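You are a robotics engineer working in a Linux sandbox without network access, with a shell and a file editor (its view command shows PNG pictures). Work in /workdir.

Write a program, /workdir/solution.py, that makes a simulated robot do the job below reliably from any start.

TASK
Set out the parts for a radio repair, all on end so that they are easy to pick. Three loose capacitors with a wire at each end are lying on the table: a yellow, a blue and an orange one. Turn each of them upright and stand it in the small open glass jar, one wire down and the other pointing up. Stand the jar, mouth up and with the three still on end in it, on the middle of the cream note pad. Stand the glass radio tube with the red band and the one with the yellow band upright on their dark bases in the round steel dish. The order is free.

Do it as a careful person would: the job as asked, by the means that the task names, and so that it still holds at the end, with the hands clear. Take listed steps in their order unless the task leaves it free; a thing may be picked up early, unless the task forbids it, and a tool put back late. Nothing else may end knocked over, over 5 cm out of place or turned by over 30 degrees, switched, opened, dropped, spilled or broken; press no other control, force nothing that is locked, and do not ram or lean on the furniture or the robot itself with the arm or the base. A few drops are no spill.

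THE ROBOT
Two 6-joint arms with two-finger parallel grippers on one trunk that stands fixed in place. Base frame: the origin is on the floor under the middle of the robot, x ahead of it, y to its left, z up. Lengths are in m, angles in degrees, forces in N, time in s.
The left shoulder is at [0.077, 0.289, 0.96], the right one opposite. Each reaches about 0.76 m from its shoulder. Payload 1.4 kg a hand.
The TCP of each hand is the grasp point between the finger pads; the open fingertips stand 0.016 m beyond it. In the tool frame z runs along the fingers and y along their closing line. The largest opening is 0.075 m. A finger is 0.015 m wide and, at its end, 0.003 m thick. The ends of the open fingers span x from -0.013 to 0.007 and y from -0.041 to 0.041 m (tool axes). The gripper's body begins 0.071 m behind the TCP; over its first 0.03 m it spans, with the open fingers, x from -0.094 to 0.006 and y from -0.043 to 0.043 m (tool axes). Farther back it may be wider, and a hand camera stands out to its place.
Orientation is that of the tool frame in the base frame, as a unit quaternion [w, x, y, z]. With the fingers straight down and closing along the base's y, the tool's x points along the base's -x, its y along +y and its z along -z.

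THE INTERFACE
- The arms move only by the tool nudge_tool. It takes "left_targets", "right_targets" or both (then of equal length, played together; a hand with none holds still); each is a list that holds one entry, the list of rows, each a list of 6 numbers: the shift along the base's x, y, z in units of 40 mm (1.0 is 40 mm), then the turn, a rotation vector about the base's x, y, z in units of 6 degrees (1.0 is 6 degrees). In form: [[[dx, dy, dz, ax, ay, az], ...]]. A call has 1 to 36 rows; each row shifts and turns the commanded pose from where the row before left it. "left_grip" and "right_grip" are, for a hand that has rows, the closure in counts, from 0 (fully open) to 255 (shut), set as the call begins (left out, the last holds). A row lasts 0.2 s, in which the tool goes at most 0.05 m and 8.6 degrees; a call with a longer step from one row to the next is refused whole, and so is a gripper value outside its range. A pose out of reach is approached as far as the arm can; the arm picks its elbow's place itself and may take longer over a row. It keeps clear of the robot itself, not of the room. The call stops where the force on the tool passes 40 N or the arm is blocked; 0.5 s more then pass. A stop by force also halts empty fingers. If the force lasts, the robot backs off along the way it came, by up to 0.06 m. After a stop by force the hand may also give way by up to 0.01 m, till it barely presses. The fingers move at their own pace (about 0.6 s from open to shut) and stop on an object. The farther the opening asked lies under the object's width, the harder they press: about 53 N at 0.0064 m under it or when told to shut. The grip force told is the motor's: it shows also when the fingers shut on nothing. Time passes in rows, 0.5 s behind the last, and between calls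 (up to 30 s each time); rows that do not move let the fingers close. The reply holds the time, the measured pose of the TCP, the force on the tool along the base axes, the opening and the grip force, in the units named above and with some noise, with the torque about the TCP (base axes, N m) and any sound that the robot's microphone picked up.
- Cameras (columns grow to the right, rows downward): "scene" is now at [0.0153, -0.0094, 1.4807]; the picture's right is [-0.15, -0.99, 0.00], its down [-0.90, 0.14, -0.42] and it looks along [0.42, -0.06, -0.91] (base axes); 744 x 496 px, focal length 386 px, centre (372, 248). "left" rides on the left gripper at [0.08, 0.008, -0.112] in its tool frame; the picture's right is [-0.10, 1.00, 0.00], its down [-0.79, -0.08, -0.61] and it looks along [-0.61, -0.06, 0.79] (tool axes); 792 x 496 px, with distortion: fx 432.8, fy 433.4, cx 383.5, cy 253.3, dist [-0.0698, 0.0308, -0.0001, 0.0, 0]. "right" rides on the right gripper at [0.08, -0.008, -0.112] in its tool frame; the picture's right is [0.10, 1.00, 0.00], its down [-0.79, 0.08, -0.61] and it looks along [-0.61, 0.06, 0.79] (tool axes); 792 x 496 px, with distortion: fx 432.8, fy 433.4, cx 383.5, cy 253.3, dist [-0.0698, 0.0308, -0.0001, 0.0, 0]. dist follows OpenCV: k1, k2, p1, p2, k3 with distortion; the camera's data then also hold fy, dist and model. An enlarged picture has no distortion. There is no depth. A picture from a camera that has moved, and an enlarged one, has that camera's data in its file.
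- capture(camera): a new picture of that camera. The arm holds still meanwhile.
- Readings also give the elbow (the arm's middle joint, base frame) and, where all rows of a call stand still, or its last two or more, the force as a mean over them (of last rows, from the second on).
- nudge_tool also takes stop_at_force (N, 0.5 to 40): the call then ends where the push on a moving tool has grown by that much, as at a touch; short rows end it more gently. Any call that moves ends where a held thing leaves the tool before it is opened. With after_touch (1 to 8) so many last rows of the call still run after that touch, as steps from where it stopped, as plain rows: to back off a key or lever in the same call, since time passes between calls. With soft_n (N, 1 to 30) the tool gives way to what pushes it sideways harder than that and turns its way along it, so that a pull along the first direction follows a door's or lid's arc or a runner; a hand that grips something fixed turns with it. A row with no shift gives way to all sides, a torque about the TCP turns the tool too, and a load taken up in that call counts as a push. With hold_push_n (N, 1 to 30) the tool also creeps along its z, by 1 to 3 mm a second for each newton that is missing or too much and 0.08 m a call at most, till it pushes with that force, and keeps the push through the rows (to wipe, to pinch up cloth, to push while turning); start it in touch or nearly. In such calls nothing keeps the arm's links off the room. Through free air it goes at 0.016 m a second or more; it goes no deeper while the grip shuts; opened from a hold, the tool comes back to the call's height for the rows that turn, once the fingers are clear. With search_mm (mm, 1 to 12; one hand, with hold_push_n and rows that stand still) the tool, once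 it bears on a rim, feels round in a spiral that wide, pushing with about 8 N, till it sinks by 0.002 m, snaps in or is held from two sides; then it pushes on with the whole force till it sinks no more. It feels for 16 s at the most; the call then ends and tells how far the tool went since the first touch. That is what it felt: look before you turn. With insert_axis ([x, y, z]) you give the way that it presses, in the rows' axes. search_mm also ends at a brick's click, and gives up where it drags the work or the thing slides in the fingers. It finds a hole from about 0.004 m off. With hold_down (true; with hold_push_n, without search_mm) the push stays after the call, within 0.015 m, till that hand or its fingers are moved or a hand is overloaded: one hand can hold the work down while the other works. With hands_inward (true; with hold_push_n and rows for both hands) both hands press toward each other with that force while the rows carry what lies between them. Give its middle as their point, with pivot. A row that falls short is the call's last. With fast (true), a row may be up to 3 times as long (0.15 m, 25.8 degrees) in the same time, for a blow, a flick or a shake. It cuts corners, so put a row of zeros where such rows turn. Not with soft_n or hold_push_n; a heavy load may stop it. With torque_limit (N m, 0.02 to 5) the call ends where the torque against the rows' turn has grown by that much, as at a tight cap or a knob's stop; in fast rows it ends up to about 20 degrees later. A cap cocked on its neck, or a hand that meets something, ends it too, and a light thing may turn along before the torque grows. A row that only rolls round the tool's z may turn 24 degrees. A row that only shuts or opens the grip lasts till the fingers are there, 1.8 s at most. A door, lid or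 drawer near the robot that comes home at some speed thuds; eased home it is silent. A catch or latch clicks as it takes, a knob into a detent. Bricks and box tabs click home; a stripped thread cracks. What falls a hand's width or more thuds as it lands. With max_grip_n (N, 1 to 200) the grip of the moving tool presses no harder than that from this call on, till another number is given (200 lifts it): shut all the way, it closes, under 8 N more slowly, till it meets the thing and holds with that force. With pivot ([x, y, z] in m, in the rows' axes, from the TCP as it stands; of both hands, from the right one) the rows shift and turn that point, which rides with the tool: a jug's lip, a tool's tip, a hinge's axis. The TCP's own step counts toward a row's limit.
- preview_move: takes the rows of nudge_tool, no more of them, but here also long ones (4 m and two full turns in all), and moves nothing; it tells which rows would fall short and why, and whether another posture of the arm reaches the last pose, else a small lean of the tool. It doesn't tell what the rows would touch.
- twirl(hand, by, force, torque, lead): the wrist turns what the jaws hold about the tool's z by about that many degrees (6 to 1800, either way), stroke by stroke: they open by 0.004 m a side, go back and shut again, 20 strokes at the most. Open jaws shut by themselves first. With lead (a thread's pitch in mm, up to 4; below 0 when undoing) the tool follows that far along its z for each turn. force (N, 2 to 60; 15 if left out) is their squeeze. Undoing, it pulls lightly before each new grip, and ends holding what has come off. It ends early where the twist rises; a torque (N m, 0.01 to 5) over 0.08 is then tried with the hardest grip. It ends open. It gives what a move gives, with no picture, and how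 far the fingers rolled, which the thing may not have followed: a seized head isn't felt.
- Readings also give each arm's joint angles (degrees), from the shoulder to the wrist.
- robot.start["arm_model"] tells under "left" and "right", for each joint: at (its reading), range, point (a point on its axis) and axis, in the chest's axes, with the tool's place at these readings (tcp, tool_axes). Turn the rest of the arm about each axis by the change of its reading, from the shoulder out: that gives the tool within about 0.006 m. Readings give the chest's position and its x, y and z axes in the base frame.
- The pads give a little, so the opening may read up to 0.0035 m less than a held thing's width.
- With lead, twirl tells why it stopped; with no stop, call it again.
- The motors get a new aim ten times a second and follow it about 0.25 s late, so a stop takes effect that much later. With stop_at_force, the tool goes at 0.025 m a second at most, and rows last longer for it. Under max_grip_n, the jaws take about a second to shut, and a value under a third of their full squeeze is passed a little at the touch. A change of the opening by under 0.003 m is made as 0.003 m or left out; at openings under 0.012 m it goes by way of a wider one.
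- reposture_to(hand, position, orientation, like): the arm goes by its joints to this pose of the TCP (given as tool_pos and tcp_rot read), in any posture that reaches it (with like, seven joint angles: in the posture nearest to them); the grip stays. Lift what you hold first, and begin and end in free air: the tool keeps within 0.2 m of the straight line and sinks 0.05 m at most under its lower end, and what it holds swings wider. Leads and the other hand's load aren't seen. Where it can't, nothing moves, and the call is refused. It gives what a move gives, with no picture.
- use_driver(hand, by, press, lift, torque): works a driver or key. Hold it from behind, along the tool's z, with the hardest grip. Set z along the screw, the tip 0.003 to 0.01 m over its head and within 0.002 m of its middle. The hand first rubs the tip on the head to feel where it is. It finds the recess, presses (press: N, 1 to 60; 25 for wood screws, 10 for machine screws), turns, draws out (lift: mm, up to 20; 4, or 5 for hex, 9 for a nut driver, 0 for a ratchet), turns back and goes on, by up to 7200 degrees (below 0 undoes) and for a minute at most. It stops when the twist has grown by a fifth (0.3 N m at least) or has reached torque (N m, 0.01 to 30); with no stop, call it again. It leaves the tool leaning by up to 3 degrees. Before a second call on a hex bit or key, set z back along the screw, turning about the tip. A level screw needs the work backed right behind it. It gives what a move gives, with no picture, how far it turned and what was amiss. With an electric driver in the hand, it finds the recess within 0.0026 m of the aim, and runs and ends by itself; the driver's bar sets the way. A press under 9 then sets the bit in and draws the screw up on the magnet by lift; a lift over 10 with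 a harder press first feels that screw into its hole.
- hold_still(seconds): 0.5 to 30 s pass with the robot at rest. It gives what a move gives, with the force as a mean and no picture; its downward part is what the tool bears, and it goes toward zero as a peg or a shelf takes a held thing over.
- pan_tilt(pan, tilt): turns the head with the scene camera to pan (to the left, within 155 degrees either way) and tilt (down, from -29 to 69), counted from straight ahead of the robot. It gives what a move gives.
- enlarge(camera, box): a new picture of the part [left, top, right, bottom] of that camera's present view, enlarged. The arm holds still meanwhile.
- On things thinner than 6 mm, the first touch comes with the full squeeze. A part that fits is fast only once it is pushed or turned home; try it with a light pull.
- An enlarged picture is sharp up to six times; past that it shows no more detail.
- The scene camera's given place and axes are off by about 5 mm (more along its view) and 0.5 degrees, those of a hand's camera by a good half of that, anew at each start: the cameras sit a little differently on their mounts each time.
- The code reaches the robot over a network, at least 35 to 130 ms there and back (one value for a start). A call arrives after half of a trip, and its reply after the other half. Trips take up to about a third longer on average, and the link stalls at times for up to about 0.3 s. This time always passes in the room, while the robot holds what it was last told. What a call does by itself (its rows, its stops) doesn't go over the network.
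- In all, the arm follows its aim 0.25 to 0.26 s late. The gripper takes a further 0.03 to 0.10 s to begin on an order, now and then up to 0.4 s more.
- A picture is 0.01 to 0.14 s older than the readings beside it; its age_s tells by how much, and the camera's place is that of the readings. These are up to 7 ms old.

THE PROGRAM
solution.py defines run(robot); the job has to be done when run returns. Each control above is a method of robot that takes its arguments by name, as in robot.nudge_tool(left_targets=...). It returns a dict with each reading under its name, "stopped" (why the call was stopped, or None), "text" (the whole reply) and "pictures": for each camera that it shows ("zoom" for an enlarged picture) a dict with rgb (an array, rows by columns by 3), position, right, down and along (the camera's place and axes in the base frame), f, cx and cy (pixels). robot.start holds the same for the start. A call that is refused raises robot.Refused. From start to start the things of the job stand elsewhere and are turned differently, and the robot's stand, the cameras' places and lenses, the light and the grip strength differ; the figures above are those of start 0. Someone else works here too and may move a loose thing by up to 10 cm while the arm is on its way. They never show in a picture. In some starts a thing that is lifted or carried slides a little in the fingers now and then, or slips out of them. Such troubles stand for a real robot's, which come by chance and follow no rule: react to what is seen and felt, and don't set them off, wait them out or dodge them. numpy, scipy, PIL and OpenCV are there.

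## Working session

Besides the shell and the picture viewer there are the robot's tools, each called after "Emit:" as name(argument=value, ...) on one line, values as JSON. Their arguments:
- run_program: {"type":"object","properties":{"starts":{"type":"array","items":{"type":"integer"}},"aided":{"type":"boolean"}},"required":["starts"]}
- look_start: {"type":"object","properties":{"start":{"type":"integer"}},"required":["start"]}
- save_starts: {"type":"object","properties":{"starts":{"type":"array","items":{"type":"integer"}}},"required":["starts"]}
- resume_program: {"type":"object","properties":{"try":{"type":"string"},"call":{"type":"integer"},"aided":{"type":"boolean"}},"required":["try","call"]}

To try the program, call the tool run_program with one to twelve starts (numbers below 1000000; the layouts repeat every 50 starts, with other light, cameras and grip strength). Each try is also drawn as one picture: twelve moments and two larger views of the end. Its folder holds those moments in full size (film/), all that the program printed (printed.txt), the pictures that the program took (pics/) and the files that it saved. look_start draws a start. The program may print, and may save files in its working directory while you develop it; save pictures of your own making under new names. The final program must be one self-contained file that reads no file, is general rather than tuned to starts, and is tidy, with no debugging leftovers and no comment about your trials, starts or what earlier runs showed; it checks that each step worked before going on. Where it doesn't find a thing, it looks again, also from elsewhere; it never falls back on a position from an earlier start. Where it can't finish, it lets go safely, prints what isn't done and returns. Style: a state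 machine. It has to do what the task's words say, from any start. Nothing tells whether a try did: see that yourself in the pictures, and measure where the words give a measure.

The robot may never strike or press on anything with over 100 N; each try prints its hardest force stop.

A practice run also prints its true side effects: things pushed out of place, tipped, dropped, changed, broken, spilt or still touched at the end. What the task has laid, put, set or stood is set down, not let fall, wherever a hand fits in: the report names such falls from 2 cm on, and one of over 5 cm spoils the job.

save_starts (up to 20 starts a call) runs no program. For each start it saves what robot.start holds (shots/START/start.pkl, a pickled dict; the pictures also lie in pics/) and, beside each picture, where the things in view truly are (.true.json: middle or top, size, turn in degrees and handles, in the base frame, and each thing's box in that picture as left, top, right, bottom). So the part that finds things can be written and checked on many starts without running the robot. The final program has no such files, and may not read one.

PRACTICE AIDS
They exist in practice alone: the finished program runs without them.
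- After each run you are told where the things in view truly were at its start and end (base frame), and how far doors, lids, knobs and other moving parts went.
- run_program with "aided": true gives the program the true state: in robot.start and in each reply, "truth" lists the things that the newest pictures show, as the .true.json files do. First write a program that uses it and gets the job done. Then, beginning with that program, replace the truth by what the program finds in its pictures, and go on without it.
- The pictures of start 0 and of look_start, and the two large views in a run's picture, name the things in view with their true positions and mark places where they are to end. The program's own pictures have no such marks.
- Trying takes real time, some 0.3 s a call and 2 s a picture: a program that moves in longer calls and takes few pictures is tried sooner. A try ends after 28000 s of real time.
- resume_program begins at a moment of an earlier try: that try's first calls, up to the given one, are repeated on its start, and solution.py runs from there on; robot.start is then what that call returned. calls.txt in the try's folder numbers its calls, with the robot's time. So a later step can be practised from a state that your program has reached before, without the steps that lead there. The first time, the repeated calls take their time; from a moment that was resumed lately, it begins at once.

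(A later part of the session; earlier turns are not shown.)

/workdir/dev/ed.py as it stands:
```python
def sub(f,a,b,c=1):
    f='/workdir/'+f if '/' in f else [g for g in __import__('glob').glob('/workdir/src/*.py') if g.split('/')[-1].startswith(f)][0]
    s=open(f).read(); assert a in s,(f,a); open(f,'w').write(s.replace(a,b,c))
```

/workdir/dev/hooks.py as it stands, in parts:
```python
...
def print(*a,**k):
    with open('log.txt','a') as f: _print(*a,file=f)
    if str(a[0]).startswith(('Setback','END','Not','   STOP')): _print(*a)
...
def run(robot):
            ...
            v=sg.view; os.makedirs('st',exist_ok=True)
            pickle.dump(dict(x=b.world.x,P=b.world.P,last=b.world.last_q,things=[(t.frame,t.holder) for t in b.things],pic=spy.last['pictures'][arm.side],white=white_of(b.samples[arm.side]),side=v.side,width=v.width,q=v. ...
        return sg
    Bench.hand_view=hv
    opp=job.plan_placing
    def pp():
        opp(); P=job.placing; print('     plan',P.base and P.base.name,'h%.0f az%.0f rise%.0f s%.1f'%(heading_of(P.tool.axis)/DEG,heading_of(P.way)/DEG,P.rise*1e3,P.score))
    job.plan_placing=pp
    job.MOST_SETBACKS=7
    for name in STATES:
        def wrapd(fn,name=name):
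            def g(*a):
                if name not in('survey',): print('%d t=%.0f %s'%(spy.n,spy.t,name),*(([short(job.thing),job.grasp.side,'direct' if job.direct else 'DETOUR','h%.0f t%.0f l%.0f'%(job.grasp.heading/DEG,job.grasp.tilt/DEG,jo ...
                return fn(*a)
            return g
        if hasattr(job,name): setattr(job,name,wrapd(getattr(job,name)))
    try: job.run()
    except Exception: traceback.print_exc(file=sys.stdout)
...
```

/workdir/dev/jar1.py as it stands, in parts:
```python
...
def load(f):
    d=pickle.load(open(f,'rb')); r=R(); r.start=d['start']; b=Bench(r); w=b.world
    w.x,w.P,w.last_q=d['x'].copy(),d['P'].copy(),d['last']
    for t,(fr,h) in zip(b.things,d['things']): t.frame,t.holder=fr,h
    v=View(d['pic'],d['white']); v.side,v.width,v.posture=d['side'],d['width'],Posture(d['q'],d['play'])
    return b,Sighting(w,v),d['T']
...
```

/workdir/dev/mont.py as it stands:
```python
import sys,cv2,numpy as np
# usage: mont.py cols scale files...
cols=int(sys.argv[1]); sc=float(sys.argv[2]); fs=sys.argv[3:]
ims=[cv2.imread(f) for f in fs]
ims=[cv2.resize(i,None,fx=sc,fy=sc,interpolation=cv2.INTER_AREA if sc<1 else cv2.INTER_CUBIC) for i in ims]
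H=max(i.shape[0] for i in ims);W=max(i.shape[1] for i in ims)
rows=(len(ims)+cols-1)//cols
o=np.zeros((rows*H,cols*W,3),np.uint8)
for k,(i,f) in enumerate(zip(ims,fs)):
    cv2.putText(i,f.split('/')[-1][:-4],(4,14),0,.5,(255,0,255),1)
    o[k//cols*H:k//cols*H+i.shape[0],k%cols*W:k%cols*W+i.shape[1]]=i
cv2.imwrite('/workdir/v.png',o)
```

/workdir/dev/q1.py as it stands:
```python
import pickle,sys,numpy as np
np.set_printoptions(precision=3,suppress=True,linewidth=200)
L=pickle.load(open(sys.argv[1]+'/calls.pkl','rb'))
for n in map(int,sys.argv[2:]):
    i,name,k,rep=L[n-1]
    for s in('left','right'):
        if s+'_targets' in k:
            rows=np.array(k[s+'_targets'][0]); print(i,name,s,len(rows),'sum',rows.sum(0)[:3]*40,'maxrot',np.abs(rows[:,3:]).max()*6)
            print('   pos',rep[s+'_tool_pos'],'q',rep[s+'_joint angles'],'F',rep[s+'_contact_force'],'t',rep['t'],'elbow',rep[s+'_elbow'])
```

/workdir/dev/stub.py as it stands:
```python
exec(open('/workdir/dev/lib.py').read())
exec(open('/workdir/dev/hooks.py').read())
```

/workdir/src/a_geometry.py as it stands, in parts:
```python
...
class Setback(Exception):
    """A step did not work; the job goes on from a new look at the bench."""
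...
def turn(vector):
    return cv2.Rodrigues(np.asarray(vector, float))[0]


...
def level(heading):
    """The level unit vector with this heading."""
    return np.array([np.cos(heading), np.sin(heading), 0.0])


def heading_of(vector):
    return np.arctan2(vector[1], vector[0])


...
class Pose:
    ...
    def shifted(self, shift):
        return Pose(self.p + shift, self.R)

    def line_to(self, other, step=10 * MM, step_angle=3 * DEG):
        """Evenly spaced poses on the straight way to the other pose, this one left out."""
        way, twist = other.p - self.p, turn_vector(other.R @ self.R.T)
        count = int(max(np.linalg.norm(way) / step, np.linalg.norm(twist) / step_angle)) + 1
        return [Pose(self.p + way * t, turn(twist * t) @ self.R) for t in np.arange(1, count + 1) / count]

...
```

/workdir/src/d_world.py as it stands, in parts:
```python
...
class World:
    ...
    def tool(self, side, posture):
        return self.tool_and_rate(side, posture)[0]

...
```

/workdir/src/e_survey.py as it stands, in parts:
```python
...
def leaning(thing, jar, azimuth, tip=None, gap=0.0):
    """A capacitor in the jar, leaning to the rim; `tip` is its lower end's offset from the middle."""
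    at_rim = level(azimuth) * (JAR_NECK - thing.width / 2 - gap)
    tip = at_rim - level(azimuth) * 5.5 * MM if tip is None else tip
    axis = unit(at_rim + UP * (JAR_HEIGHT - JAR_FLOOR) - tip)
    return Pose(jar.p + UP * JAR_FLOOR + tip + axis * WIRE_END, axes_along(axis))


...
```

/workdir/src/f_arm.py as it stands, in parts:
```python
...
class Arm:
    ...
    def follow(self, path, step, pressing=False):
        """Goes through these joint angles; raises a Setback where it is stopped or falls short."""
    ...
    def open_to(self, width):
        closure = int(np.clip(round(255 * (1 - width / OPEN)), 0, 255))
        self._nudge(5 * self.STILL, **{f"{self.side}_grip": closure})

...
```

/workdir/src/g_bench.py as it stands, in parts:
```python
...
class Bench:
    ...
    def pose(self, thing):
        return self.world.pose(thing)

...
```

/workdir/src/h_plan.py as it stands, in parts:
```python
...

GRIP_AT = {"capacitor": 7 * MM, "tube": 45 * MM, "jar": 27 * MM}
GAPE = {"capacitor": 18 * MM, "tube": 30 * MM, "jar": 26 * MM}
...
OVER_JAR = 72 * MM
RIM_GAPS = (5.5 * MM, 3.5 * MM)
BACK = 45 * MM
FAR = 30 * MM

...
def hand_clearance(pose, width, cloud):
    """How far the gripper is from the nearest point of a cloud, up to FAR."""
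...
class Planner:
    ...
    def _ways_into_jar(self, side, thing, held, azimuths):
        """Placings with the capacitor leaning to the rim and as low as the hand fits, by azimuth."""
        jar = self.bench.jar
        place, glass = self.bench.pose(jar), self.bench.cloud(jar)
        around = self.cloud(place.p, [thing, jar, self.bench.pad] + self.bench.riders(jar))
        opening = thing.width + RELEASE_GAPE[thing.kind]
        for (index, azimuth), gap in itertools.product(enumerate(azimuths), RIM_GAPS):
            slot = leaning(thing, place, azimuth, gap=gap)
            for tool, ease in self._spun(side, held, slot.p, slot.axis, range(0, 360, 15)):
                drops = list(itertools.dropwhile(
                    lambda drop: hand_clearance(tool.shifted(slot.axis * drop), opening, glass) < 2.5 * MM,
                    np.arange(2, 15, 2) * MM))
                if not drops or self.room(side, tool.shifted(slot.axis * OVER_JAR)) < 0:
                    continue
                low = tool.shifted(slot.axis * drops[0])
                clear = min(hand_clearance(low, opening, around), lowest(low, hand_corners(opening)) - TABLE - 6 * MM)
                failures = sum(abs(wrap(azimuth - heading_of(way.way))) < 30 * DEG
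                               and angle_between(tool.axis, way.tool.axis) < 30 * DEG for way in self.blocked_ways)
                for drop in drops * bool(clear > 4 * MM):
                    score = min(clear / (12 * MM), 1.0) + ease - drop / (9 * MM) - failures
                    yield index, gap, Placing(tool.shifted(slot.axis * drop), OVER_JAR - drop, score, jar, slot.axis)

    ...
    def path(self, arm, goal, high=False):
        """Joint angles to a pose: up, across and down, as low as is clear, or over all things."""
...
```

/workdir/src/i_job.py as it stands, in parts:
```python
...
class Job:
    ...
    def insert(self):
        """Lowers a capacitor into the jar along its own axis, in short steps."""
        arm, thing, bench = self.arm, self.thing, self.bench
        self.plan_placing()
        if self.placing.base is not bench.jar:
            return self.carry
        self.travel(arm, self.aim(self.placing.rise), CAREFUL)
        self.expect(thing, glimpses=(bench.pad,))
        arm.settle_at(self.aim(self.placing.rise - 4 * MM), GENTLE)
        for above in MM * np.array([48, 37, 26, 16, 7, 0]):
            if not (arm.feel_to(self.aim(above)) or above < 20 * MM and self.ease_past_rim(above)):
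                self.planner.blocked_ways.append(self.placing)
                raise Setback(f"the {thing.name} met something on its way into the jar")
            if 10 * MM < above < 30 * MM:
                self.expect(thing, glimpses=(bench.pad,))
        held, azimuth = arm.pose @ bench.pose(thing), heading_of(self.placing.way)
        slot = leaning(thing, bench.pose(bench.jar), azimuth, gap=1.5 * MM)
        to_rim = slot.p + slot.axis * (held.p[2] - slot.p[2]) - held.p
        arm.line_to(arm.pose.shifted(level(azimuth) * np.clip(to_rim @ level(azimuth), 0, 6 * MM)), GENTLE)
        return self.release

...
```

```bash
cd /workdir && cat > dev/q2.py <<'E'
import pickle,numpy as np,sys
np.set_printoptions(suppress=True,precision=1,linewidth=220)
log=pickle.load(open(sys.argv[1]+'/calls.pkl','rb')); side=sys.argv[2]; a,b=map(int,sys.argv[3:5]); names=sys.argv[5:]
for n,name,k,rep in log:
    if a<=n<=b:
        T=[t for t in rep.get('truth') or [] if any(x in t['name'] for x in names)]
        print(n,name[:5],np.array(rep.get(side+'_tool_pos',[0]))*1e3,rep.get(side+'_width'),rep.get(side+'_contact_force'),*['%s%s/%s'%(t['name'][:6],np.array(t['centre'])*1e3,t.get('tilt')) for t in T])
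E
python dev/q2.py runs/018_start24 left 133 140 'glass jar' dipped;python dev/q2.py runs/018_start19 left 127 134 'glass jar' dipped; ls runs/018_start24/ov | tr '\n' ' '; python dev/mont.py 2 1 runs/018_start24/ov/133_left.jpg runs/018_start24/ov/140_left.jpg runs/018_start19/ov/127_left.jpg runs/018_start19/ov/134_left.jpg
```

```text
133 captu [0.] None None dipped[459. 249. 842.]/89 small [452. 254. 790.]/0
134 nudge [459.4 263.5 842.7] 0.0129 [-1.0, -1.5, 1.2] dipped[458. 250. 833.]/89 small [452. 254. 790.]/0
135 nudge [458.  263.5 834.7] 0.0129 [0.5, 0.8, 1.0] dipped[456. 250. 825.]/89 small [452. 254. 790.]/0
136 nudge [462.3 262.2 833.4] 0.0129 [-5.4, -1.8, 1.1] dipped[461. 251. 824.]/89 small [453. 251. 791.]/0
137 nudge [461.7 262.2 832.9] 0.0201 [-4.9, -2.1, 1.3] dipped[457. 238. 808.]/96 small [460. 241. 791.]/0
138 nudge [468.7 261.  887.6] 0.0201 [-0.1, 1.2, -2.0] dipped[457. 238. 808.]/96 small [460. 241. 790.]/0
139 nudge [399.6 260.5 906.3] 0.0201 [3.9, 1.2, -0.8] dipped[457. 238. 808.]/96 small [460. 241. 790.]/0
140 captu [0.] None None dipped[457. 238. 808.]/96 small [460. 241. 790.]/0
127 captu [0.] None None dipped[489. 247. 836.]/85 small [479. 244. 790.]/0
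128 nudge [479.6 234.3 837.8] 0.0134 [-3.2, 2.7, 2.7] dipped[486. 247. 824.]/86 small [479. 244. 790.]/0
129 nudge [479.3 237.  830.4] 0.0134 [-4.2, 2.5, 1.1] dipped[486. 247. 817.]/86 small [479. 244. 790.]/0
130 nudge [483.3 236.4 830.4] 0.0134 [-3.9, 2.6, 1.9] dipped[489. 247. 817.]/86 small [480. 245. 791.]/2
131 nudge [483.3 235.9 831.1] 0.0206 [0.9, -0.7, 0.3] dipped[492. 256. 814.]/86 small [487. 249. 791.]/1
132 nudge [487.6 240.8 884.8] 0.0206 [-0.1, -0.9, -2.6] dipped[489. 258. 814.]/89 small [487. 249. 790.]/0
133 nudge [447.8 184.9 901.8] 0.0206 [-3.2, 4.4, 0.1] dipped[489. 258. 814.]/89 small [487. 249. 790.]/0
134 captu [0.] None None dipped[489. 258. 814.]/89 small [487. 249. 790.]/0
005_head.jpg 007_left.jpg 009_left.jpg 011_left.jpg 013_left.jpg 015_left.jpg 017_left.jpg 021_right.jpg 023_right.jpg 025_right.jpg 027_right.jpg 029_right.jpg 031_right.jpg 034_head.jpg 037_right.jpg 039_right.jpg 041_right.jpg 044_right.jpg 046_right.jpg 048_right.jpg 053_right.jpg 056_head.jpg 059_right.jpg 061_right.jpg 063_right.jpg 068_right.jpg 070_right.jpg 073_right.jpg 077_right.jpg 080_head.jpg 083_left.jpg 085_left.jpg 087_left.jpg 093_left.jpg 095_left.jpg 097_left.jpg 103_left.jpg 106_head.jpg 109_left.jpg 111_left.jpg 113_left.jpg 120_left.jpg 123_left.jpg 124_left.jpg 126_left.jpg 131_left.jpg 133_left.jpg 140_left.jpg 143_head.jpg 146_left.jpg 148_left.jpg 150_left.jpg 153_left.jpg 155_left.jpg 157_left.jpg 163_left.jpg 166_head.jpg 169_left.jpg 171_left.jpg 173_left.jpg 180_left.jpg 182_left.jpg 183_left.jpg 185_left.jpg 190_left.jpg 192_left.jpg 199_left.jpg 202_head.jpg 205_left.jpg 207_left.jpg 209_left.jpg 215_left.jpg 218_left.jpg 219_left.jpg 221_left.jpg 226_left.jpg 228_left.jpg 235_left.jpg 238_head.jpg 
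```

View /workdir/v.png

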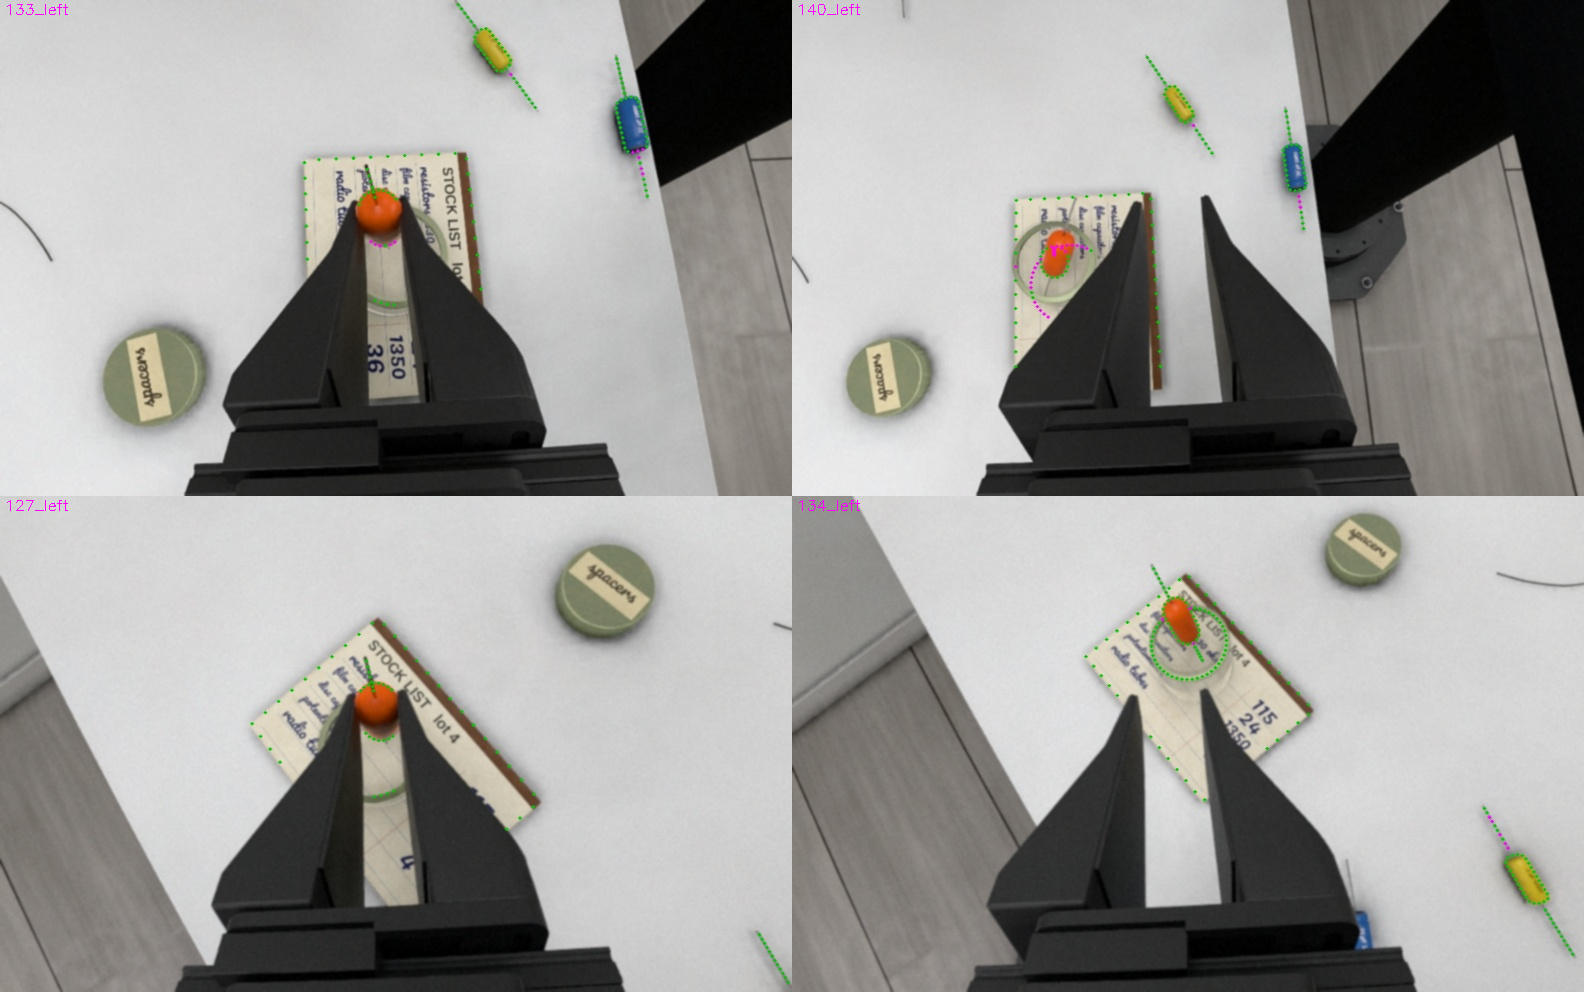

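```bash
cd /workdir && grep -h "END jar" runs/016_start*/log.txt runs/017_start*/log.txt | cut -c1-80; echo; grep -h "END jar" runs/018_start*/log.txt | cut -c1-80; cat > dev/rel.py <<'E'
# state before / after each release in the jar
import pickle,numpy as np,sys,re
np.set_printoptions(suppress=True,precision=0,linewidth=220)
N={'cO':'dipped film capacitor','cB':'electrolytic capacitor','cY':'polyester capacitor'}
for d in sys.argv[1:]:
    log=pickle.load(open(d+'/calls.pkl','rb')); ins=False; out=[]
    def tr(n,name):
        for m,_,_,rep in log[n-1::-1]:
            for t in rep.get('truth') or []:
                if t['name']==name: return np.array(t['centre'])*1e3
    for l in open(d+'/log.txt'):
        w=l.split()
        if 'approach' in w: th=w[3]; ins=False
        if w[-1]=='insert': ins=True
        if w[-1]=='release' and ins:
            n=int(w[0]); j0=tr(n-3,'small glass jar'); j=tr(n+3,'small glass jar'); a=tr(n,N[th])-j0; b=tr(n+3,N[th])-j; e=tr(len(log),N[th])-tr(len(log),'small glass jar')
            out.append('%s r%2.0f z%.0f>%.0f>%.0f j%2.0f'%(th,np.hypot(*a[:2]),a[2]+26,b[2]+26,e[2]+26,np.linalg.norm(j-j0)))
    print('%-12s'%d[5:],' | '.join(out))
E
python dev/rel.py runs/017_start* runs/018_start*
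```

```text
END jar-pad [ 3 -2 28] caps [ 1 -5 45]/61 [ 3 10 50]/102 [-8  3 56]/75 tubes [34
END jar-pad [ 5 -1 28] caps [ 8  3 51]/83 [-4 -6 46]/100 [ 118 -189   28]/1 tube
END jar-pad [ 1  2 28] caps [-3 -4 45]/111 [10 -2 50]/80 [ 2 11 51]/93 tubes [29
END jar-pad [ 0  0 28] caps [ 8 -3 50]/87 [-7 -6 50]/82 [ 5 10 50]/84 tubes [28 
END jar-pad [ 4  1 28] caps [ 8 -4 50]/81 [-9 -3 50]/80 [-1 11 51]/96 tubes [32 
END jar-pad [-4 -2 28] caps [-4 -8 50]/79 [ 9  5 50]/97 [-6  9 51]/97 tubes [28 
END jar-pad [ 1  1 28] caps [-2 -8 50]/79 [10  0 47]/66 [-3 10 50]/99 tubes [32 
END jar-pad [ 1 -1 28] caps [ 5 -7 50]/80 [-9 -2 46]/65 [ 0 11 51]/95 tubes [27 
END jar-pad [ 7 -2 28] caps [-5 -7 50]/79 [ 9 -2 46]/66 [-7  9 51]/91 tubes [30 
END jar-pad [ 2  4 28] caps [-8 -5 50]/84 [ 8 -2 46]/64 [ 0  9 46]/78 tubes [29 
END jar-pad [ 0  1 28] caps [-4 -8 50]/87 [ 8  0 46]/64 [-10   5  48]/77 tubes [
END jar-pad [ 1  6 28] caps [ 4  4 45]/114 [  3 -10  51]/86 [-11   1  48]/68 tub
END jar-pad [ 3  2 28] caps [-5 -7 49]/80 [ 9 -3 47]/69 [-1 10 51]/96 tubes [29 
END jar-pad [-1  3 28] caps [-4 -8 50]/81 [10 -2 47]/66 [-6  8 50]/94 tubes [26 
END jar-pad [-1  0 28] caps [ 4 -7 46]/79 [ 7  8 51]/90 [-4 10 50]/100 tubes [27
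END jar-pad [-1  1 28] caps [ 6 -6 50]/81 [-8 -3 46]/63 [ 9  7 51]/83 tubes [25 

END jar-pad [ 2  0 28] caps [-4  6 48]/89 [ 9 -3 47]/67 [ -5 -10  51]/91 tubes [
END jar-pad [ 7  9 28] caps [-5  6 49]/105 [10 -1 50]/80 [-6 -9 51]/95 tubes [23
END jar-pad [ 1  1 28] caps [ 8 -1 50]/88 [-7  6 51]/98 [-8 -8 51]/90 tubes [26 
END jar-pad [ 3  1 28] caps [ 7 -2 46]/69 [-8 -5 49]/86 [-4  9 51]/88 tubes [29 
END jar-pad [ 1  1 28] caps [ 8  0 51]/92 [-6 -5 46]/63 [-2  9 51]/85 tubes [30 
END jar-pad [ 0  2 28] caps [ 6 -1 45]/119 [-6  8 48]/68 [-8 -7 51]/96 tubes [28
END jar-pad [ 3 -7 28] caps [ 5 -3 45]/110 [-8 -3 46]/117 [-1 11 56]/89 tubes [3
END jar-pad [ 5  1 28] caps [ 6  6 50]/79 [-7  8 50]/81 [-5 -9 51]/99 tubes [28 
017_start10  cO r 8 z55>50>50 j 0 | cB r 7 z64>46>46 j 1 | cY r11 z60>51>51 j 0
017_start12  cO r 6 z58>50>50 j 0 | cB r11 z67>46>46 j 1 | cY r12 z59>46>46 j 2
017_start13  cO r 6 z55>50>50 j 1 | cB r11 z60>47>46 j 0 | cY r13 z56>48>48 j 1
017_start14  cO r 9 z53>50>45 j 2 | cB r 8 z57>51>51 j 2 | cY r11 z57>48>48 j 2
017_start15  cO r 9 z59>50>49 j 0 | cB r10 z63>46>47 j 0 | cY r10 z57>51>51 j 0
017_start16  cO r 7 z56>50>50 j 0 | cB r11 z67>50>47 j 1 | cY r12 z59>50>50 j 1
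017_start17  cO r 8 z58>50>46 j 0 | cB r 5 z58>51>51 j 1 | cY r10 z58>50>50 j 0
017_start9   cO r 6 z53>50>50 j 0 | cB r 9 z60>50>46 j 0 | cY r12 z61>51>51 j 0
018_start18  cO r 9 z56>50>48 j 0 | cB r12 z56>51>47 j 0 | cY r12 z59>51>51 j 0
018_start19  cO r10 z53>50>49 j 9 | cB r10 z57>50>50 j 1 | cY r10 z57>51>51 j 0
018_start20  cO r 7 z59>50>50 j 0 | cB r10 z57>51>51 j 0 | cY r11 z54>51>51 j 0
018_start21  cO r 5 z56>51>46 j 1 | cB r13 z59>49>49 j 2 | cY r12 z63>51>51 j 0
018_start22  cO r 4 z54>51>51 j 1 | cB r13 z58>45>46 j 0 | cY r 9 z58>51>51 j 1
018_start23  cO r 7 z55>51>45 j 1 | cB r14 z60>47>48 j 1 | cY r12 z57>51>51 j 1
018_start24  cO r 9 z60>44>45 j15 | cB r10 z60>51>46 j 0 | cY r12 z61>56>56 j 0
018_start25  cO r 7 z60>50>50 j 2 | cB r10 z63>50>50 j 0 | cY r11 z58>51>51 j 0
```

```bash
cd /workdir && grep -n "STOP\|Setback\|call " runs/01[0-8]*/log.txt | cut -c1-200 | head -50
```

```text
runs/012_start0/log.txt:106:Setback: the left arm fell short of its aim.
runs/012_start1/log.txt:110:Setback: the left arm fell short of its aim.
runs/012_start3/log.txt:110:Setback: the left arm fell short of its aim.
runs/013_start1/log.txt:83:Setback: the orange capacitor met something on its way into the jar.
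runs/013_start1/log.txt:100:Setback: the orange capacitor met something on its way into the jar.
runs/013_start1/log.txt:142:Setback: the blue capacitor met something on its way into the jar.
runs/013_start1/log.txt:159:Setback: the blue capacitor met something on its way into the jar.
runs/013_start1/log.txt:171:Setback: the blue capacitor met something on its way into the jar.
runs/013_start4/log.txt:25:   STOP call 45 t: 103.4 left_tool_pos: [0.2436, 0.5175, 1.0065] left_tcp_rot: [0.019, -0.307, 0.951, 0.037] left_contact_force: [0.1, -0.1, 0.4] left_torque: [0.01, -0.01, 
runs/013_start4/log.txt:26:Setback: the right arm stopped: stopped in row 4 (right hand): the held thing left the tool; the commanded pose is now the measured one.
runs/013_start4/log.txt:38:Setback: the dish is not seen where it should be.
runs/013_start4/log.txt:86:Setback: the fingers did not close on the orange capacitor.
runs/013_start4/log.txt:116:Setback: the left arm fell short of its aim.
runs/013_start4/log.txt:121:Setback: the left arm fell short of its aim.
runs/013_start4/log.txt:126:Setback: the left arm fell short of its aim.
runs/013_start5/log.txt:88:Setback: the left arm fell short of its aim.
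runs/013_start5/log.txt:92:Setback: the left arm fell short of its aim.
runs/013_start5/log.txt:96:Setback: the left arm fell short of its aim.
runs/013_start5/log.txt:125:Setback: the left arm fell short of its aim.
runs/013_start5/log.txt:129:Setback: the left arm fell short of its aim.
runs/013_start5/log.txt:133:Setback: the left arm fell short of its aim.
runs/013_start6/log.txt:108:Setback: the blue capacitor met something on its way into the jar.
runs/013_start6/log.txt:164:Setback: the yellow capacitor met something on its way into the jar.
runs/013_start6/log.txt:184:Setback: no clear path for the left arm.
runs/013_start6/log.txt:186:Setback: no clear path for the left arm.
runs/013_start6/log.txt:188:Setback: no clear path for the left arm.
runs/013_start6/log.txt:190:Setback: no clear path for the left arm.
runs/013_start7/log.txt:88:Setback: the left arm fell short of its aim.
runs/013_start7/log.txt:92:Setback: the left arm fell short of its aim.
runs/013_start7/log.txt:96:Setback: the left arm fell short of its aim.
runs/013_start7/log.txt:102:Setback: the yellow capacitor is not seen where it should be.
runs/013_start7/log.txt:131:Setback: the left arm fell short of its aim.
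runs/013_start7/log.txt:135:Setback: the left arm fell short of its aim.
runs/013_start8/log.txt:115:Setback: the yellow capacitor is not seen where it should be.
runs/016_start1/log.txt:65:Setback: the orange capacitor is not seen where it should be.
runs/016_start10/log.txt:41:Setback: the tube with the yellow band is not seen where it should be.
runs/016_start10/log.txt:48:Setback: the tube with the yellow band is not seen where it should be.
runs/016_start10/log.txt:55:Setback: the tube with the yellow band is not seen where it should be.
runs/016_start10/log.txt:62:Setback: the tube with the yellow band is not seen where it should be.
runs/016_start10/log.txt:165:Setback: the blue capacitor is not seen where it should be.
runs/016_start10/log.txt:172:Setback: the blue capacitor is not seen where it should be.
runs/016_start10/log.txt:179:Setback: the blue capacitor is not seen where it should be.
runs/016_start11/log.txt:151:Setback: the yellow capacitor met something on its way into the jar.
runs/016_start11/log.txt:158:Setback: the blue capacitor is not seen where it should be.
runs/016_start9/log.txt:55:   STOP call 93 t: 182.4 left_tool_pos: [0.5359, 0.1689, 0.8123] left_tcp_rot: [0.252, 0.14, 0.957, -0.041] left_contact_force: [-2.1, -1.2, 0.5] left_torque: [-0.02, -0.1, 
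runs/016_start9/log.txt:56:Setback: the left arm stopped: stopped in row 6 (left hand): the held thing left the tool; the commanded pose is now the measured one.
runs/016_start9/log.txt:59:   STOP call 94 t: 184.9 left_tool_pos: [0.5114, 0.251, 0.8341] left_tcp_rot: [0.252, 0.061, 0.966, -0.021] left_contact_force: [-0.2, 0.3, -2.2] left_torque: [0.01, -0.04, 
runs/016_start9/log.txt:60:Setback: the left arm stopped: stopped in row 6 (left hand): the held thing left the tool; the commanded pose is now the measured one.
runs/017_start12/log.txt:92:Setback: the blue capacitor is not seen where it should be.
runs/017_start13/log.txt:26:Setback: the dish is not seen where it should be.
```

```bash
cd /workdir && sed -n '18,40p' runs/013_start4/log.txt | cut -c1-200; python dev/q2.py runs/013_start4 right 41 48 six-volt; echo; sed -n '48,75p' runs/016_start9/log.txt | cut -c1-200; python dev/q2.py runs/016_start9 left 88 98 'glass jar'; python dev/q1.py runs/016_start9 91 92 93 94; python dev/q1.py runs/013_start4 44 45 46; tail -5 runs/016_start9/printed.txt | cut -c1-400
```

```text
   37 look r found jar,tR,tY tR(-6.8 -10.2 -0.2)
   39 look r found jar,tR tR(-6.8 -10.2 -0.1)
39 t=92 take
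   41 look r found tR tR(-6.8 -10.2 -0.1)
   44 look r found tR tR(-5.7 -9.6 -0.5 tilt 1/1)
44 t=100 carry w 30.1
     plan dish h-16 az0 rise45 s1.7
   STOP call 45 t: 103.4 left_tool_pos: [0.2436, 0.5175, 1.0065] left_tcp_rot: [0.019, -0.307, 0.951, 0.037] left_contact_force: [0.1, -0.1, 0.4] left_torque: [0.01, -0.01, -0.01] left_width: 0.0749 l
Setback: the right arm stopped: stopped in row 4 (right hand): the held thing left the tool; the commanded pose is now the measured one.
45 t=103 recover
   50 survey changed ['tR'] lost [] tR(-5.7 -9.8 0.0)
50 t=112 approach tR right direct h16 t30 l0
   53 look r found jar,tR,tY tR(-5.8 -9.9 -0.0) dish(-7.4 -10.9 -0.0)
   55 look r found jar,tR,tY tR(-5.9 -9.9 0.0) dish
55 t=122 take
   57 look r found tR tR(-6.0 -9.9 0.0) dish
   60 look r found tR tR(-5.1 -10.1 -0.5 tilt 1/1) dish
60 t=130 carry w 29.8
     plan dish h-15 az0 rise45 s1.7
   62 look r found tY,tR tR(-6.9 -12.7 0.2 tilt 1/1) dish(-7.3 -11.3 -0.0)
Setback: the dish is not seen where it should be.
62 t=136 recover
   65 survey changed [] lost [] 
41 captu [0.] None None six-vo[ 578. -123.  802.]/0
42 nudge [ 582.6 -116.8  813.5] 0.0301 [-2.6, -1.1, 0.7] six-vo[ 580. -124.  803.]/0
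43 nudge [ 579.8 -117.2  832.6] 0.0301 [3.9, 1.2, -1.9] six-vo[ 577. -125.  821.]/1
44 captu [0.] None None six-vo[ 577. -125.  821.]/1
45 nudge [ 580.2 -117.9  892.2] 0.0 [-9.3, -5.0, -2.3] six-vo[ 583. -138.  802.]/0
46 nudge [ 580.5 -118.1  893.1] 0.0474 [0.6, 1.2, -0.2] six-vo[ 583. -138.  802.]/0
47 nudge [ 573.2 -119.7  925.9] 0.0474 [0.6, -0.4, -2.5] six-vo[ 583. -138.  802.]/0
48 nudge [ 245.7 -498.2 1004.6] 0.0474 [-2.2, 1.0, -1.7] six-vo[ 583. -138.  802.]/0

   82 look l found cO,cY,jar,tR jar(-5.6 0.5 -0.5) dish(-7.0 -2.2 0.1)
   84 look l found jar jar(-5.7 0.6 -0.5) dish
84 t=169 take
   86 look l found jar jar(-5.7 0.6 -0.5) dish
   92 look l found jar jar(-4.4 0.3 0.1 tilt 1/1) dish
92 t=180 carry w 48.4
     plan note pad h0 az0 rise20 s1.7
   STOP call 93 t: 182.4 left_tool_pos: [0.5359, 0.1689, 0.8123] left_tcp_rot: [0.252, 0.14, 0.957, -0.041] left_contact_force: [-2.1, -1.2, 0.5] left_torque: [-0.02, -0.1, 0.04] left_width: 0.0403 le
Setback: the left arm stopped: stopped in row 6 (left hand): the held thing left the tool; the commanded pose is now the measured one.
93 t=182 recover
93 t=182 look_anew
   STOP call 94 t: 184.9 left_tool_pos: [0.5114, 0.251, 0.8341] left_tcp_rot: [0.252, 0.061, 0.966, -0.021] left_contact_force: [-0.2, 0.3, -2.2] left_torque: [0.01, -0.04, 0.0] left_width: 0.013 left
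Setback: the left arm stopped: stopped in row 6 (left hand): the held thing left the tool; the commanded pose is now the measured one.
94 t=185 recover
94 t=185 withdraw
   99 survey changed ['jar', 'pad'] lost [] jar(-6.3 1.4 -0.0) pad(-5.5 3.1 0.0)
99 t=193 approach jar left direct h3 t30 l0
   102 look l found cY,jar jar(-6.2 1.6 -0.0) pad(-5.5 3.3 0.0)
   104 look l found cY,jar jar(-6.3 1.9 -0.1) pad(-5.6 3.4 0.0)
104 t=203 take
   106 look l found cY,jar jar(-6.3 2.1 -0.1) pad(-5.6 3.4 0.0)
   109 look l found cY,jar jar(-5.6 2.5 0.1 tilt 0/1) pad(-5.6 2.4 0.0)
109 t=211 carry w 48.1
     plan note pad h-0 az0 rise20 s1.7
   111 look l found cY,pad,jar jar(-5.2 1.9 -0.5 tilt 0/1) pad(-6.0 2.3 0.1)
111 t=213 set_down
   113 look l found cY,pad,jar jar(-5.7 3.1 -0.2 tilt 0/1) pad(-6.1 2.3 0.1)
     touch 115 [ 1.6  0.8 -0.3]
88 nudge [553.   88.8 781.3] 0.0749 [4.5, -2.2, -0.6] small [551.  89. 786.]/0
89 nudge [551.8  89.3 781.1] 0.0749 [0.2, -0.1, -0.5] small [551.  89. 786.]/0
90 nudge [552.8  89.2 782.2] 0.0484 [2.6, -1.5, -0.2] small [551.  88. 786.]/0
91 nudge [549.5  90.7 801. ] 0.0484 [-0.6, 0.0, -3.2] small [547.  90. 805.]/1
92 captu [0.] None None small [547.  90. 805.]/1
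93 nudge [535.9 168.9 812.3] 0.0403 [-2.1, -1.2, 0.5] small [537. 166. 786.]/0
94 nudge [511.4 251.  834.1] 0.013 [-0.2, 0.3, -2.2] small [521. 201. 786.]/0
95 nudge [511.4 251.4 833.9] 0.0689 [-0.1, 0.1, 0.0] small [521. 201. 786.]/0
96 nudge [503.1 252.5 870.8] 0.0689 [0.2, -1.2, -1.6] small [521. 201. 786.]/0
97 nudge [ 253.4  497.2 1000.3] 0.0689 [-2.1, -3.8, -2.2] small [521. 201. 786.]/0
98 enlar [0.] None None small [521. 201. 786.]/0
91 nudge_tool left 6 sum [-0.264  0.142 25.069] maxrot 0.001949595753949296
   pos [0.5495, 0.0907, 0.801] q [22.8, 50.3, 0.0, 75.5, 25.8, 88.1, -3.1] F [-0.6, 0.0, -3.2] t 180.4 elbow [0.2662, 0.2128, 1.129]
93 nudge_tool left 15 sum [-71.088 185.958   1.216] maxrot 1.9590256795563787
   pos [0.5359, 0.1689, 0.8123] q [15.1, 40.2, 0.0, 91.6, 18.6, 88.8, -1.2] F [-2.1, -1.2, 0.5] t 182.4 elbow [0.244, 0.2501, 1.1622]
94 nudge_tool left 26 sum [-103.228  379.487  102.696] maxrot 1.8943631934755367
   pos [0.5114, 0.251, 0.8341] q [5.9, 30.6, 0.0, 102.1, 18.0, 88.8, -1.1] F [-0.2, 0.3, -2.2] t 184.9 elbow [0.2128, 0.2839, 1.187]
45 nudge_tool right 26 sum [-152.963 -241.217   26.479] maxrot 2.0889457207601057
   pos [0.5802, -0.1179, 0.8922] q [19.9, 44.5, 0.0, 66.5, 35.6, 92.3, 1.4] F [-9.3, -5.0, -2.3] t 103.4 elbow [0.253, -0.23, 1.1479]
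46 nudge_tool right 5 sum [0. 0. 0.] maxrot 0.0
   pos [0.5805, -0.1181, 0.8931] q [19.9, 44.5, 0.0, 66.3, 35.6, 92.3, 1.3] F [0.6, 1.2, -0.2] t 105.2 elbow [0.253, -0.23, 1.1479]
Setback: the left arm stopped: stopped in row 6 (left hand): the held thing left the tool; the commanded pose is now the measured one.
   STOP call 94 t: 184.9 left_tool_pos: [0.5114, 0.251, 0.8341] left_tcp_rot: [0.252, 0.061, 0.966, -0.021] left_contact_force: [-0.2, 0.3, -2.2] left_torque: [0.01, -0.04, 0.0] left_width: 0.013 left_gripper_force: 0.0 left_joint angles: [5.9, 30.6, 0.0, 102.1, 18.0, 88.8, -1.1] left_elbow: [0.2128, 0.2839, 1.187]
Setback: the left arm stopped: stopped in row 6 (left hand): the held thing left the tool; the commanded pose is now the measured one.
END jar-pad [ 1 -1 28] caps [ 5 -7 50]/80 [-9 -2 46]/65 [ 0 11 51]/95 tubes [27  1 35]/0 [-15  26  40]/0
END calls 230 t 435.2 real 525 {'pan_tilt': 1, 'nudge_tool': 416, 'enlarge': 13, 'capture': 61}
```

```bash
cd /workdir && cat > /tmp/e.py <<'E'
exec(open('dev/ed.py').read())
sub('h','"capacitor": 7 * MM, "tube": 45','"capacitor": 9.5 * MM, "tube": 45')
sub('h','RIM_GAPS = (5.5 * MM, 3.5 * MM)\n','RIM_GAPS = (5.5 * MM, 3.5 * MM)\nLAST_RIM_GAP = 2 * MM\n')
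sub('h','''                drops = list(itertools.dropwhile(
                    lambda drop: hand_clearance(tool.shifted(slot.axis * drop), opening, glass) < 2.5 * MM,
''','''                at_rim = tool.shifted(level(azimuth) * (gap - LAST_RIM_GAP))
                drops = list(itertools.dropwhile(
                    lambda drop: hand_clearance(at_rim.shifted(slot.axis * drop), opening, glass) < 4 * MM,
''')
sub('i','[48, 37, 26, 16, 7, 0]','[48, 37, 26, 16, 8, 1.5]')
sub('i','''        held, azimuth = arm.pose @ bench.pose(thing), heading_of(self.placing.way)
        slot = leaning(thing, bench.pose(bench.jar), azimuth, gap=1.5 * MM)
''','''        held, azimuth = self.aim() @ bench.pose(thing), heading_of(self.placing.way)
        slot = leaning(thing, bench.pose(bench.jar), azimuth, gap=LAST_RIM_GAP)
''')
sub('i','arm.line_to(arm.pose.shifted(level(azimuth) * np.clip','arm.line_to(self.aim().shifted(level(azimuth) * np.clip')
E
python /tmp/e.py; cat dev/plan1.py | head -70; export OMP_NUM_THREADS=1 OPENBLAS_NUM_THREADS=1; (timeout 550 python dev/plan1.py 0 8 > /tmp/p1.txt 2>&1 &) ; timeout 550 python dev/plan1.py 8 16 > /tmp/p2.txt 2>&1; sleep 20; cat /tmp/p1.txt /tmp/p2.txt | cut -c1-250
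```

```text
exec(open('/workdir/dev/lib.py').read())
import json
class Fake:
    def __init__(s,i):
        s.start=pickle.load(open(f'shots/{i}/start.pkl','rb')); s.T={}
        for c in('scene','left','right'):
            s.T.update({t['name']:t for t in json.load(open(f'shots/{i}/pics/000_{c}.true.json'))['things']})
def setup(i):
    r=Fake(i); b=Bench(r)
    dflt={'note pad':(.45,.3),'dish':(.45,-.33)}
    for t in b.things:
        if TN[t.name] in r.T: b.rest(t,true_pose(t,r.T))
        elif t.name in dflt: b.rest(t,standing(np.array(dflt[t.name])))
    pts=[]
    for n,t in r.T.items():
        if n not in TN.values() and 'centre' in t and 'size' in t:
            sz=np.array(t['size']); sz[0]=.03 if sz[0]==.093 else sz[0]
            pts.append(Pose(np.array(t['centre']),turn(UP*t['yaw']*DEG)).apply(box(np.linspace(-.5,.5,9),np.linspace(-.5,.5,5),(.5,))*sz))
    b.clutter=np.vstack(pts); free=np.ones((len(MAP_X),len(MAP_Y)),np.uint8); c=cell_of(b.clutter); c=c[(c[:,0]<len(MAP_X))]; free[c[:,0],c[:,1]]=0
    edge=r.T['jar lid']['centre'][0]-.33 if 'jar lid' in r.T else .32
    free[MAP_X<edge+.018]=0; free[MAP_X>.7]=0; b.room=cv2.distanceTransform(free,cv2.DIST_L2,3)*CELL
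    return r,b
if __name__=='__main__':
  for i in range(int(sys.argv[1]),int(sys.argv[2])):
    r,b=setup(i); pl=Planner(b); o=[]; t0=time.time()
    for th in b.tubes+[b.jar]+[b.capacitors[k] for k in(1,0,2)]:
        if th.frame is None or pl.goal_of(th).frame is None: o.append('?'); continue
        for k in range(3):
            g,direct=pl.choose_grasp(th)
            if g is None: o.append('FAIL '+th.name+str(np.round(b.pose(th).p[:2],2).tolist())); break
            pose=b.pose(th); held=g.in_hand(g.tool_pose(pose),pose); P=(pl.at_goal if direct else pl.on_free_spot)(g.side,th,held)
            sc=[s for s,x in pl.grasps(g.side,th,not direct) if x==g][0]
            o.append('%s%s%s t%d l%d %.1f/%.1f'%('' if direct else 'MOVE ',th.colour[0],g.side[0].upper(),g.tilt/DEG,g.lean/DEG,sc,P.score))
            new=P.tool@held
            class A: side=g.side; width=g.opening
            def go(a,z,**k):
                A.q=b.world.joints_for(g.side,a); A.pose=a
                try: pl.path(A,z,**k)
                except Setback as e: o[-1]+=' NOPATH'+str(np.round(z.p,2).tolist())
            sg=SIDES[g.side]; park=Pose(Job.PARKED*[1,sg,1],hand_axes(40*DEG*sg)); tp=g.tool_pose(pose)
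            go(park,backed(tp,BACK)); b.world.put(th,held,np.ones(6)*1e-3,holder=g.side); A.width=th.width
            hov=P.tool.shifted(P.way*P.rise); hov=pl.beside(g.side,hov) if P.base is b.jar else hov
            go(tp.shifted(UP*.025),hov); aside=Pose(Job.ASIDE*[1,sg,1],hand_axes(30*DEG*sg,g.tilt)); go(hov,aside); b.rest(th,new); go(hov if P.base is b.jar else backed(P.tool,BACK),park,high=True)
            if direct and th.kind=='capacitor':
                tip=new.apply(-UP*WIRE_END); drop=tip[2]-b.pose(b.jar).p[2]-JAR_FLOOR; o[-1]+=' d%.0f h%d'%(drop*1e3,heading_of(P.tool.axis)/DEG); ax=unit(UP+unit(new.axis*[1,1,0])*.19); new=Pose(tip-UP*drop+ax*WIRE_END,axes_along(ax))
            b.rest(th,new)
            if direct: break
    print(i,' | '.join(o),'%.0fs'%(time.time()-t0),flush=True)
0 rR t29 l0 1.7/1.7 | yR t29 l0 1.7/1.3 | oL t40 l0 1.6/1.7 | oL t46 l-8 1.3/3.8 d4 h59 | bL t40 l0 1.3/1.4 d14 h78 | yL t40 l0 1.7/2.4 d8 h56 8s
1 rR t29 l0 1.7/1.7 | yR t29 l0 1.6/1.3 | oL t29 l0 1.7/1.7 | oL t40 l0 1.7/3.4 d8 h94 | bL t40 l0 1.7/2.0 d10 h-54 | yL t35 l0 1.3/2.1 d10 h-75 7s
2 rR t29 l0 1.7/1.7 | yR t29 l0 1.7/1.3 | oL t40 l0 1.6/1.7 | oL t40 l0 1.7/3.4 d8 h-79 | bL t40 l0 1.7/2.0 d10 h56 | yL t40 l8 1.4/2.4 d8 h-75 7s
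3 rR t29 l0 1.7/1.7 | yR t29 l0 1.7/1.3 | oL t40 l0 1.6/1.7 | oL t46 l8 1.2/3.7 d4 h-59 | bL t40 l0 1.7/1.3 d14 h-55 | yL t40 l0 1.7/2.4 d8 h-77 7s
4 rR t29 l0 1.7/1.7 | yR t29 l0 1.7/1.3 | oL t29 l0 1.7/1.7 | oL t40 l0 1.7/3.4 d8 h-72 | bL t35 l0 1.6/2.0 d10 h-64 | yL t40 l0 1.7/2.4 d8 h-72 7s
5 rR t29 l0 1.7/1.7 | yR t29 l0 1.7/1.3 | oL t29 l0 1.7/1.7 | oL t40 l0 1.7/3.4 d8 h-88 | bL t40 l0 1.7/2.0 d10 h-79 | yL t35 l0 1.6/2.1 d10 h-59 8s
6 rR t29 l0 1.7/1.7 | yR t29 l0 1.7/1.3 | oL t29 l0 1.7/1.7 | oL t35 l0 1.6/3.1 d10 h-72 | bL t35 l0 1.6/2.1 d10 h-64 | yL t40 l8 1.4/2.4 d8 h-58 7s
7 rR t29 l0 1.6/1.7 | yR t29 l0 1.7/1.3 | oL t29 l0 1.7/1.7 | oL t40 l0 1.7/3.4 d8 h-88 | bL t35 l0 1.1/2.0 d10 h-64 | yL t40 l0 1.7/2.4 d8 h-72 8s
8 rR t29 l0 1.7/1.7 | ? | oL t29 l0 1.7/1.7 | oL t40 l0 1.7/3.4 d8 h-79 | bL t40 l0 1.7/2.0 d10 h-54 | yL t40 l8 1.0/2.4 d8 h-75 6s
9 rR t29 l0 1.7/1.7 | yR t29 l0 1.7/1.3 | oL t29 l0 1.7/1.7 | oL t40 l0 1.7/3.4 d8 h-79 | bL t35 l0 1.5/2.0 d10 h57 | yL t35 l0 1.2/2.1 d10 h-75 7s
10 rR t29 l0 1.7/1.7 | yR t29 l0 1.7/1.3 | oR t48 l0 1.4/1.7 | MOVE oR t45 l0 1.6/1.3 | oL t40 l0 1.7/3.4 d8 h-95 | bL t40 l0 1.4/2.0 d10 h56 | yL t40 l0 1.7/2.4 d8 h-89 8s
11 rR t29 l0 1.7/1.7 | yR t29 l0 1.7/1.3 | oL t29 l0 1.7/1.7 | MOVE oR t45 l0 1.6/1.0 | oL t40 l0 1.7/3.4 d8 h-94 | bL t40 l0 1.7/1.5 d14 h61 | yL t40 l0 1.7/2.4 d8 h-86 9s
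12 rR t29 l0 1.7/1.7 | yR t29 l0 1.7/1.3 | oL t29 l0 1.7/1.7 | oL t40 l0 1.7/3.4 d8 h-79 | bL t35 l0 1.4/2.0 d10 h-55 | yL t40 l0 1.7/2.4 d8 h-75 7s
13 rR t29 l0 1.7/1.7 | ? | oL t29 l0 1.7/1.7 | oL t40 l0 1.7/3.4 d8 h-79 | bL t40 l0 1.7/2.0 d10 h-54 | yL t40 l8 1.0/2.4 d8 h-75 5s
14 rR t29 l0 1.7/1.7 | yR t29 l0 1.7/1.3 | oL t29 l0 1.7/1.7 | oL t46 l-8 0.9/3.6 d6 h-76 | bL t40 l0 1.7/1.4 d14 h-69 | yL t40 l-8 1.0/2.4 d8 h-76 7s
15 rR t29 l0 1.6/1.7 | yR t29 l0 1.7/1.3 | oL t29 l0 1.7/1.7 | oL t40 l0 1.7/3.4 d8 h-79 | bL t35 l0 1.3/2.0 d10 h-55 | yL t40 l0 1.7/2.4 d8 h-75 7s
```

```bash
cd /workdir && python - <<'E'
exec(open('dev/ed.py').read())
sub('dev/hooks.py',"    job.MOST_SETBACKS=7\n","""    job.MOST_SETBACKS=9
    kinds=open('/workdir/dev/mode.txt').read().split(); rng=np.random.default_rng(int(abs(sum(spy.start['left_joint angles']))*1000))
    victims=[rng.choice([t for t in job.bench.things if t.kind==k]) for k in kinds]
    otr=job.travel
    def travel(arm,goal,step=FAST,high=False):
        th=job.thing
        if th in victims and th.holder and sys._getframe(1).f_code.co_name=='carry':
            victims.remove(th); path=job.planner.path(arm,goal,high); part=rng.uniform(.15,.8)
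            arm.follow(path[:max(1,int(part*len(path)))],step)
            if th.kind!='capacitor':
                held=arm.pose@job.bench.pose(th); tw=turn(level(rng.uniform(0,6.28))*rng.uniform(25,35)*DEG)
                with suppress(Setback): arm.line_to(Pose(arm.pose.p,tw@arm.pose.R),step)
            print('Not a fault: test lets go of',th.name,'at',(arm.pose@job.bench.pose(th)).p*1e3,'call',spy.n)
            arm.open_to(min(OPEN,th.width+.022)); raise Setback('test drop')
        return otr(arm,goal,step,high)
    job.travel=travel
""")
E
echo "capacitor tube" > dev/mode.txt
```

```text
(no output)
```

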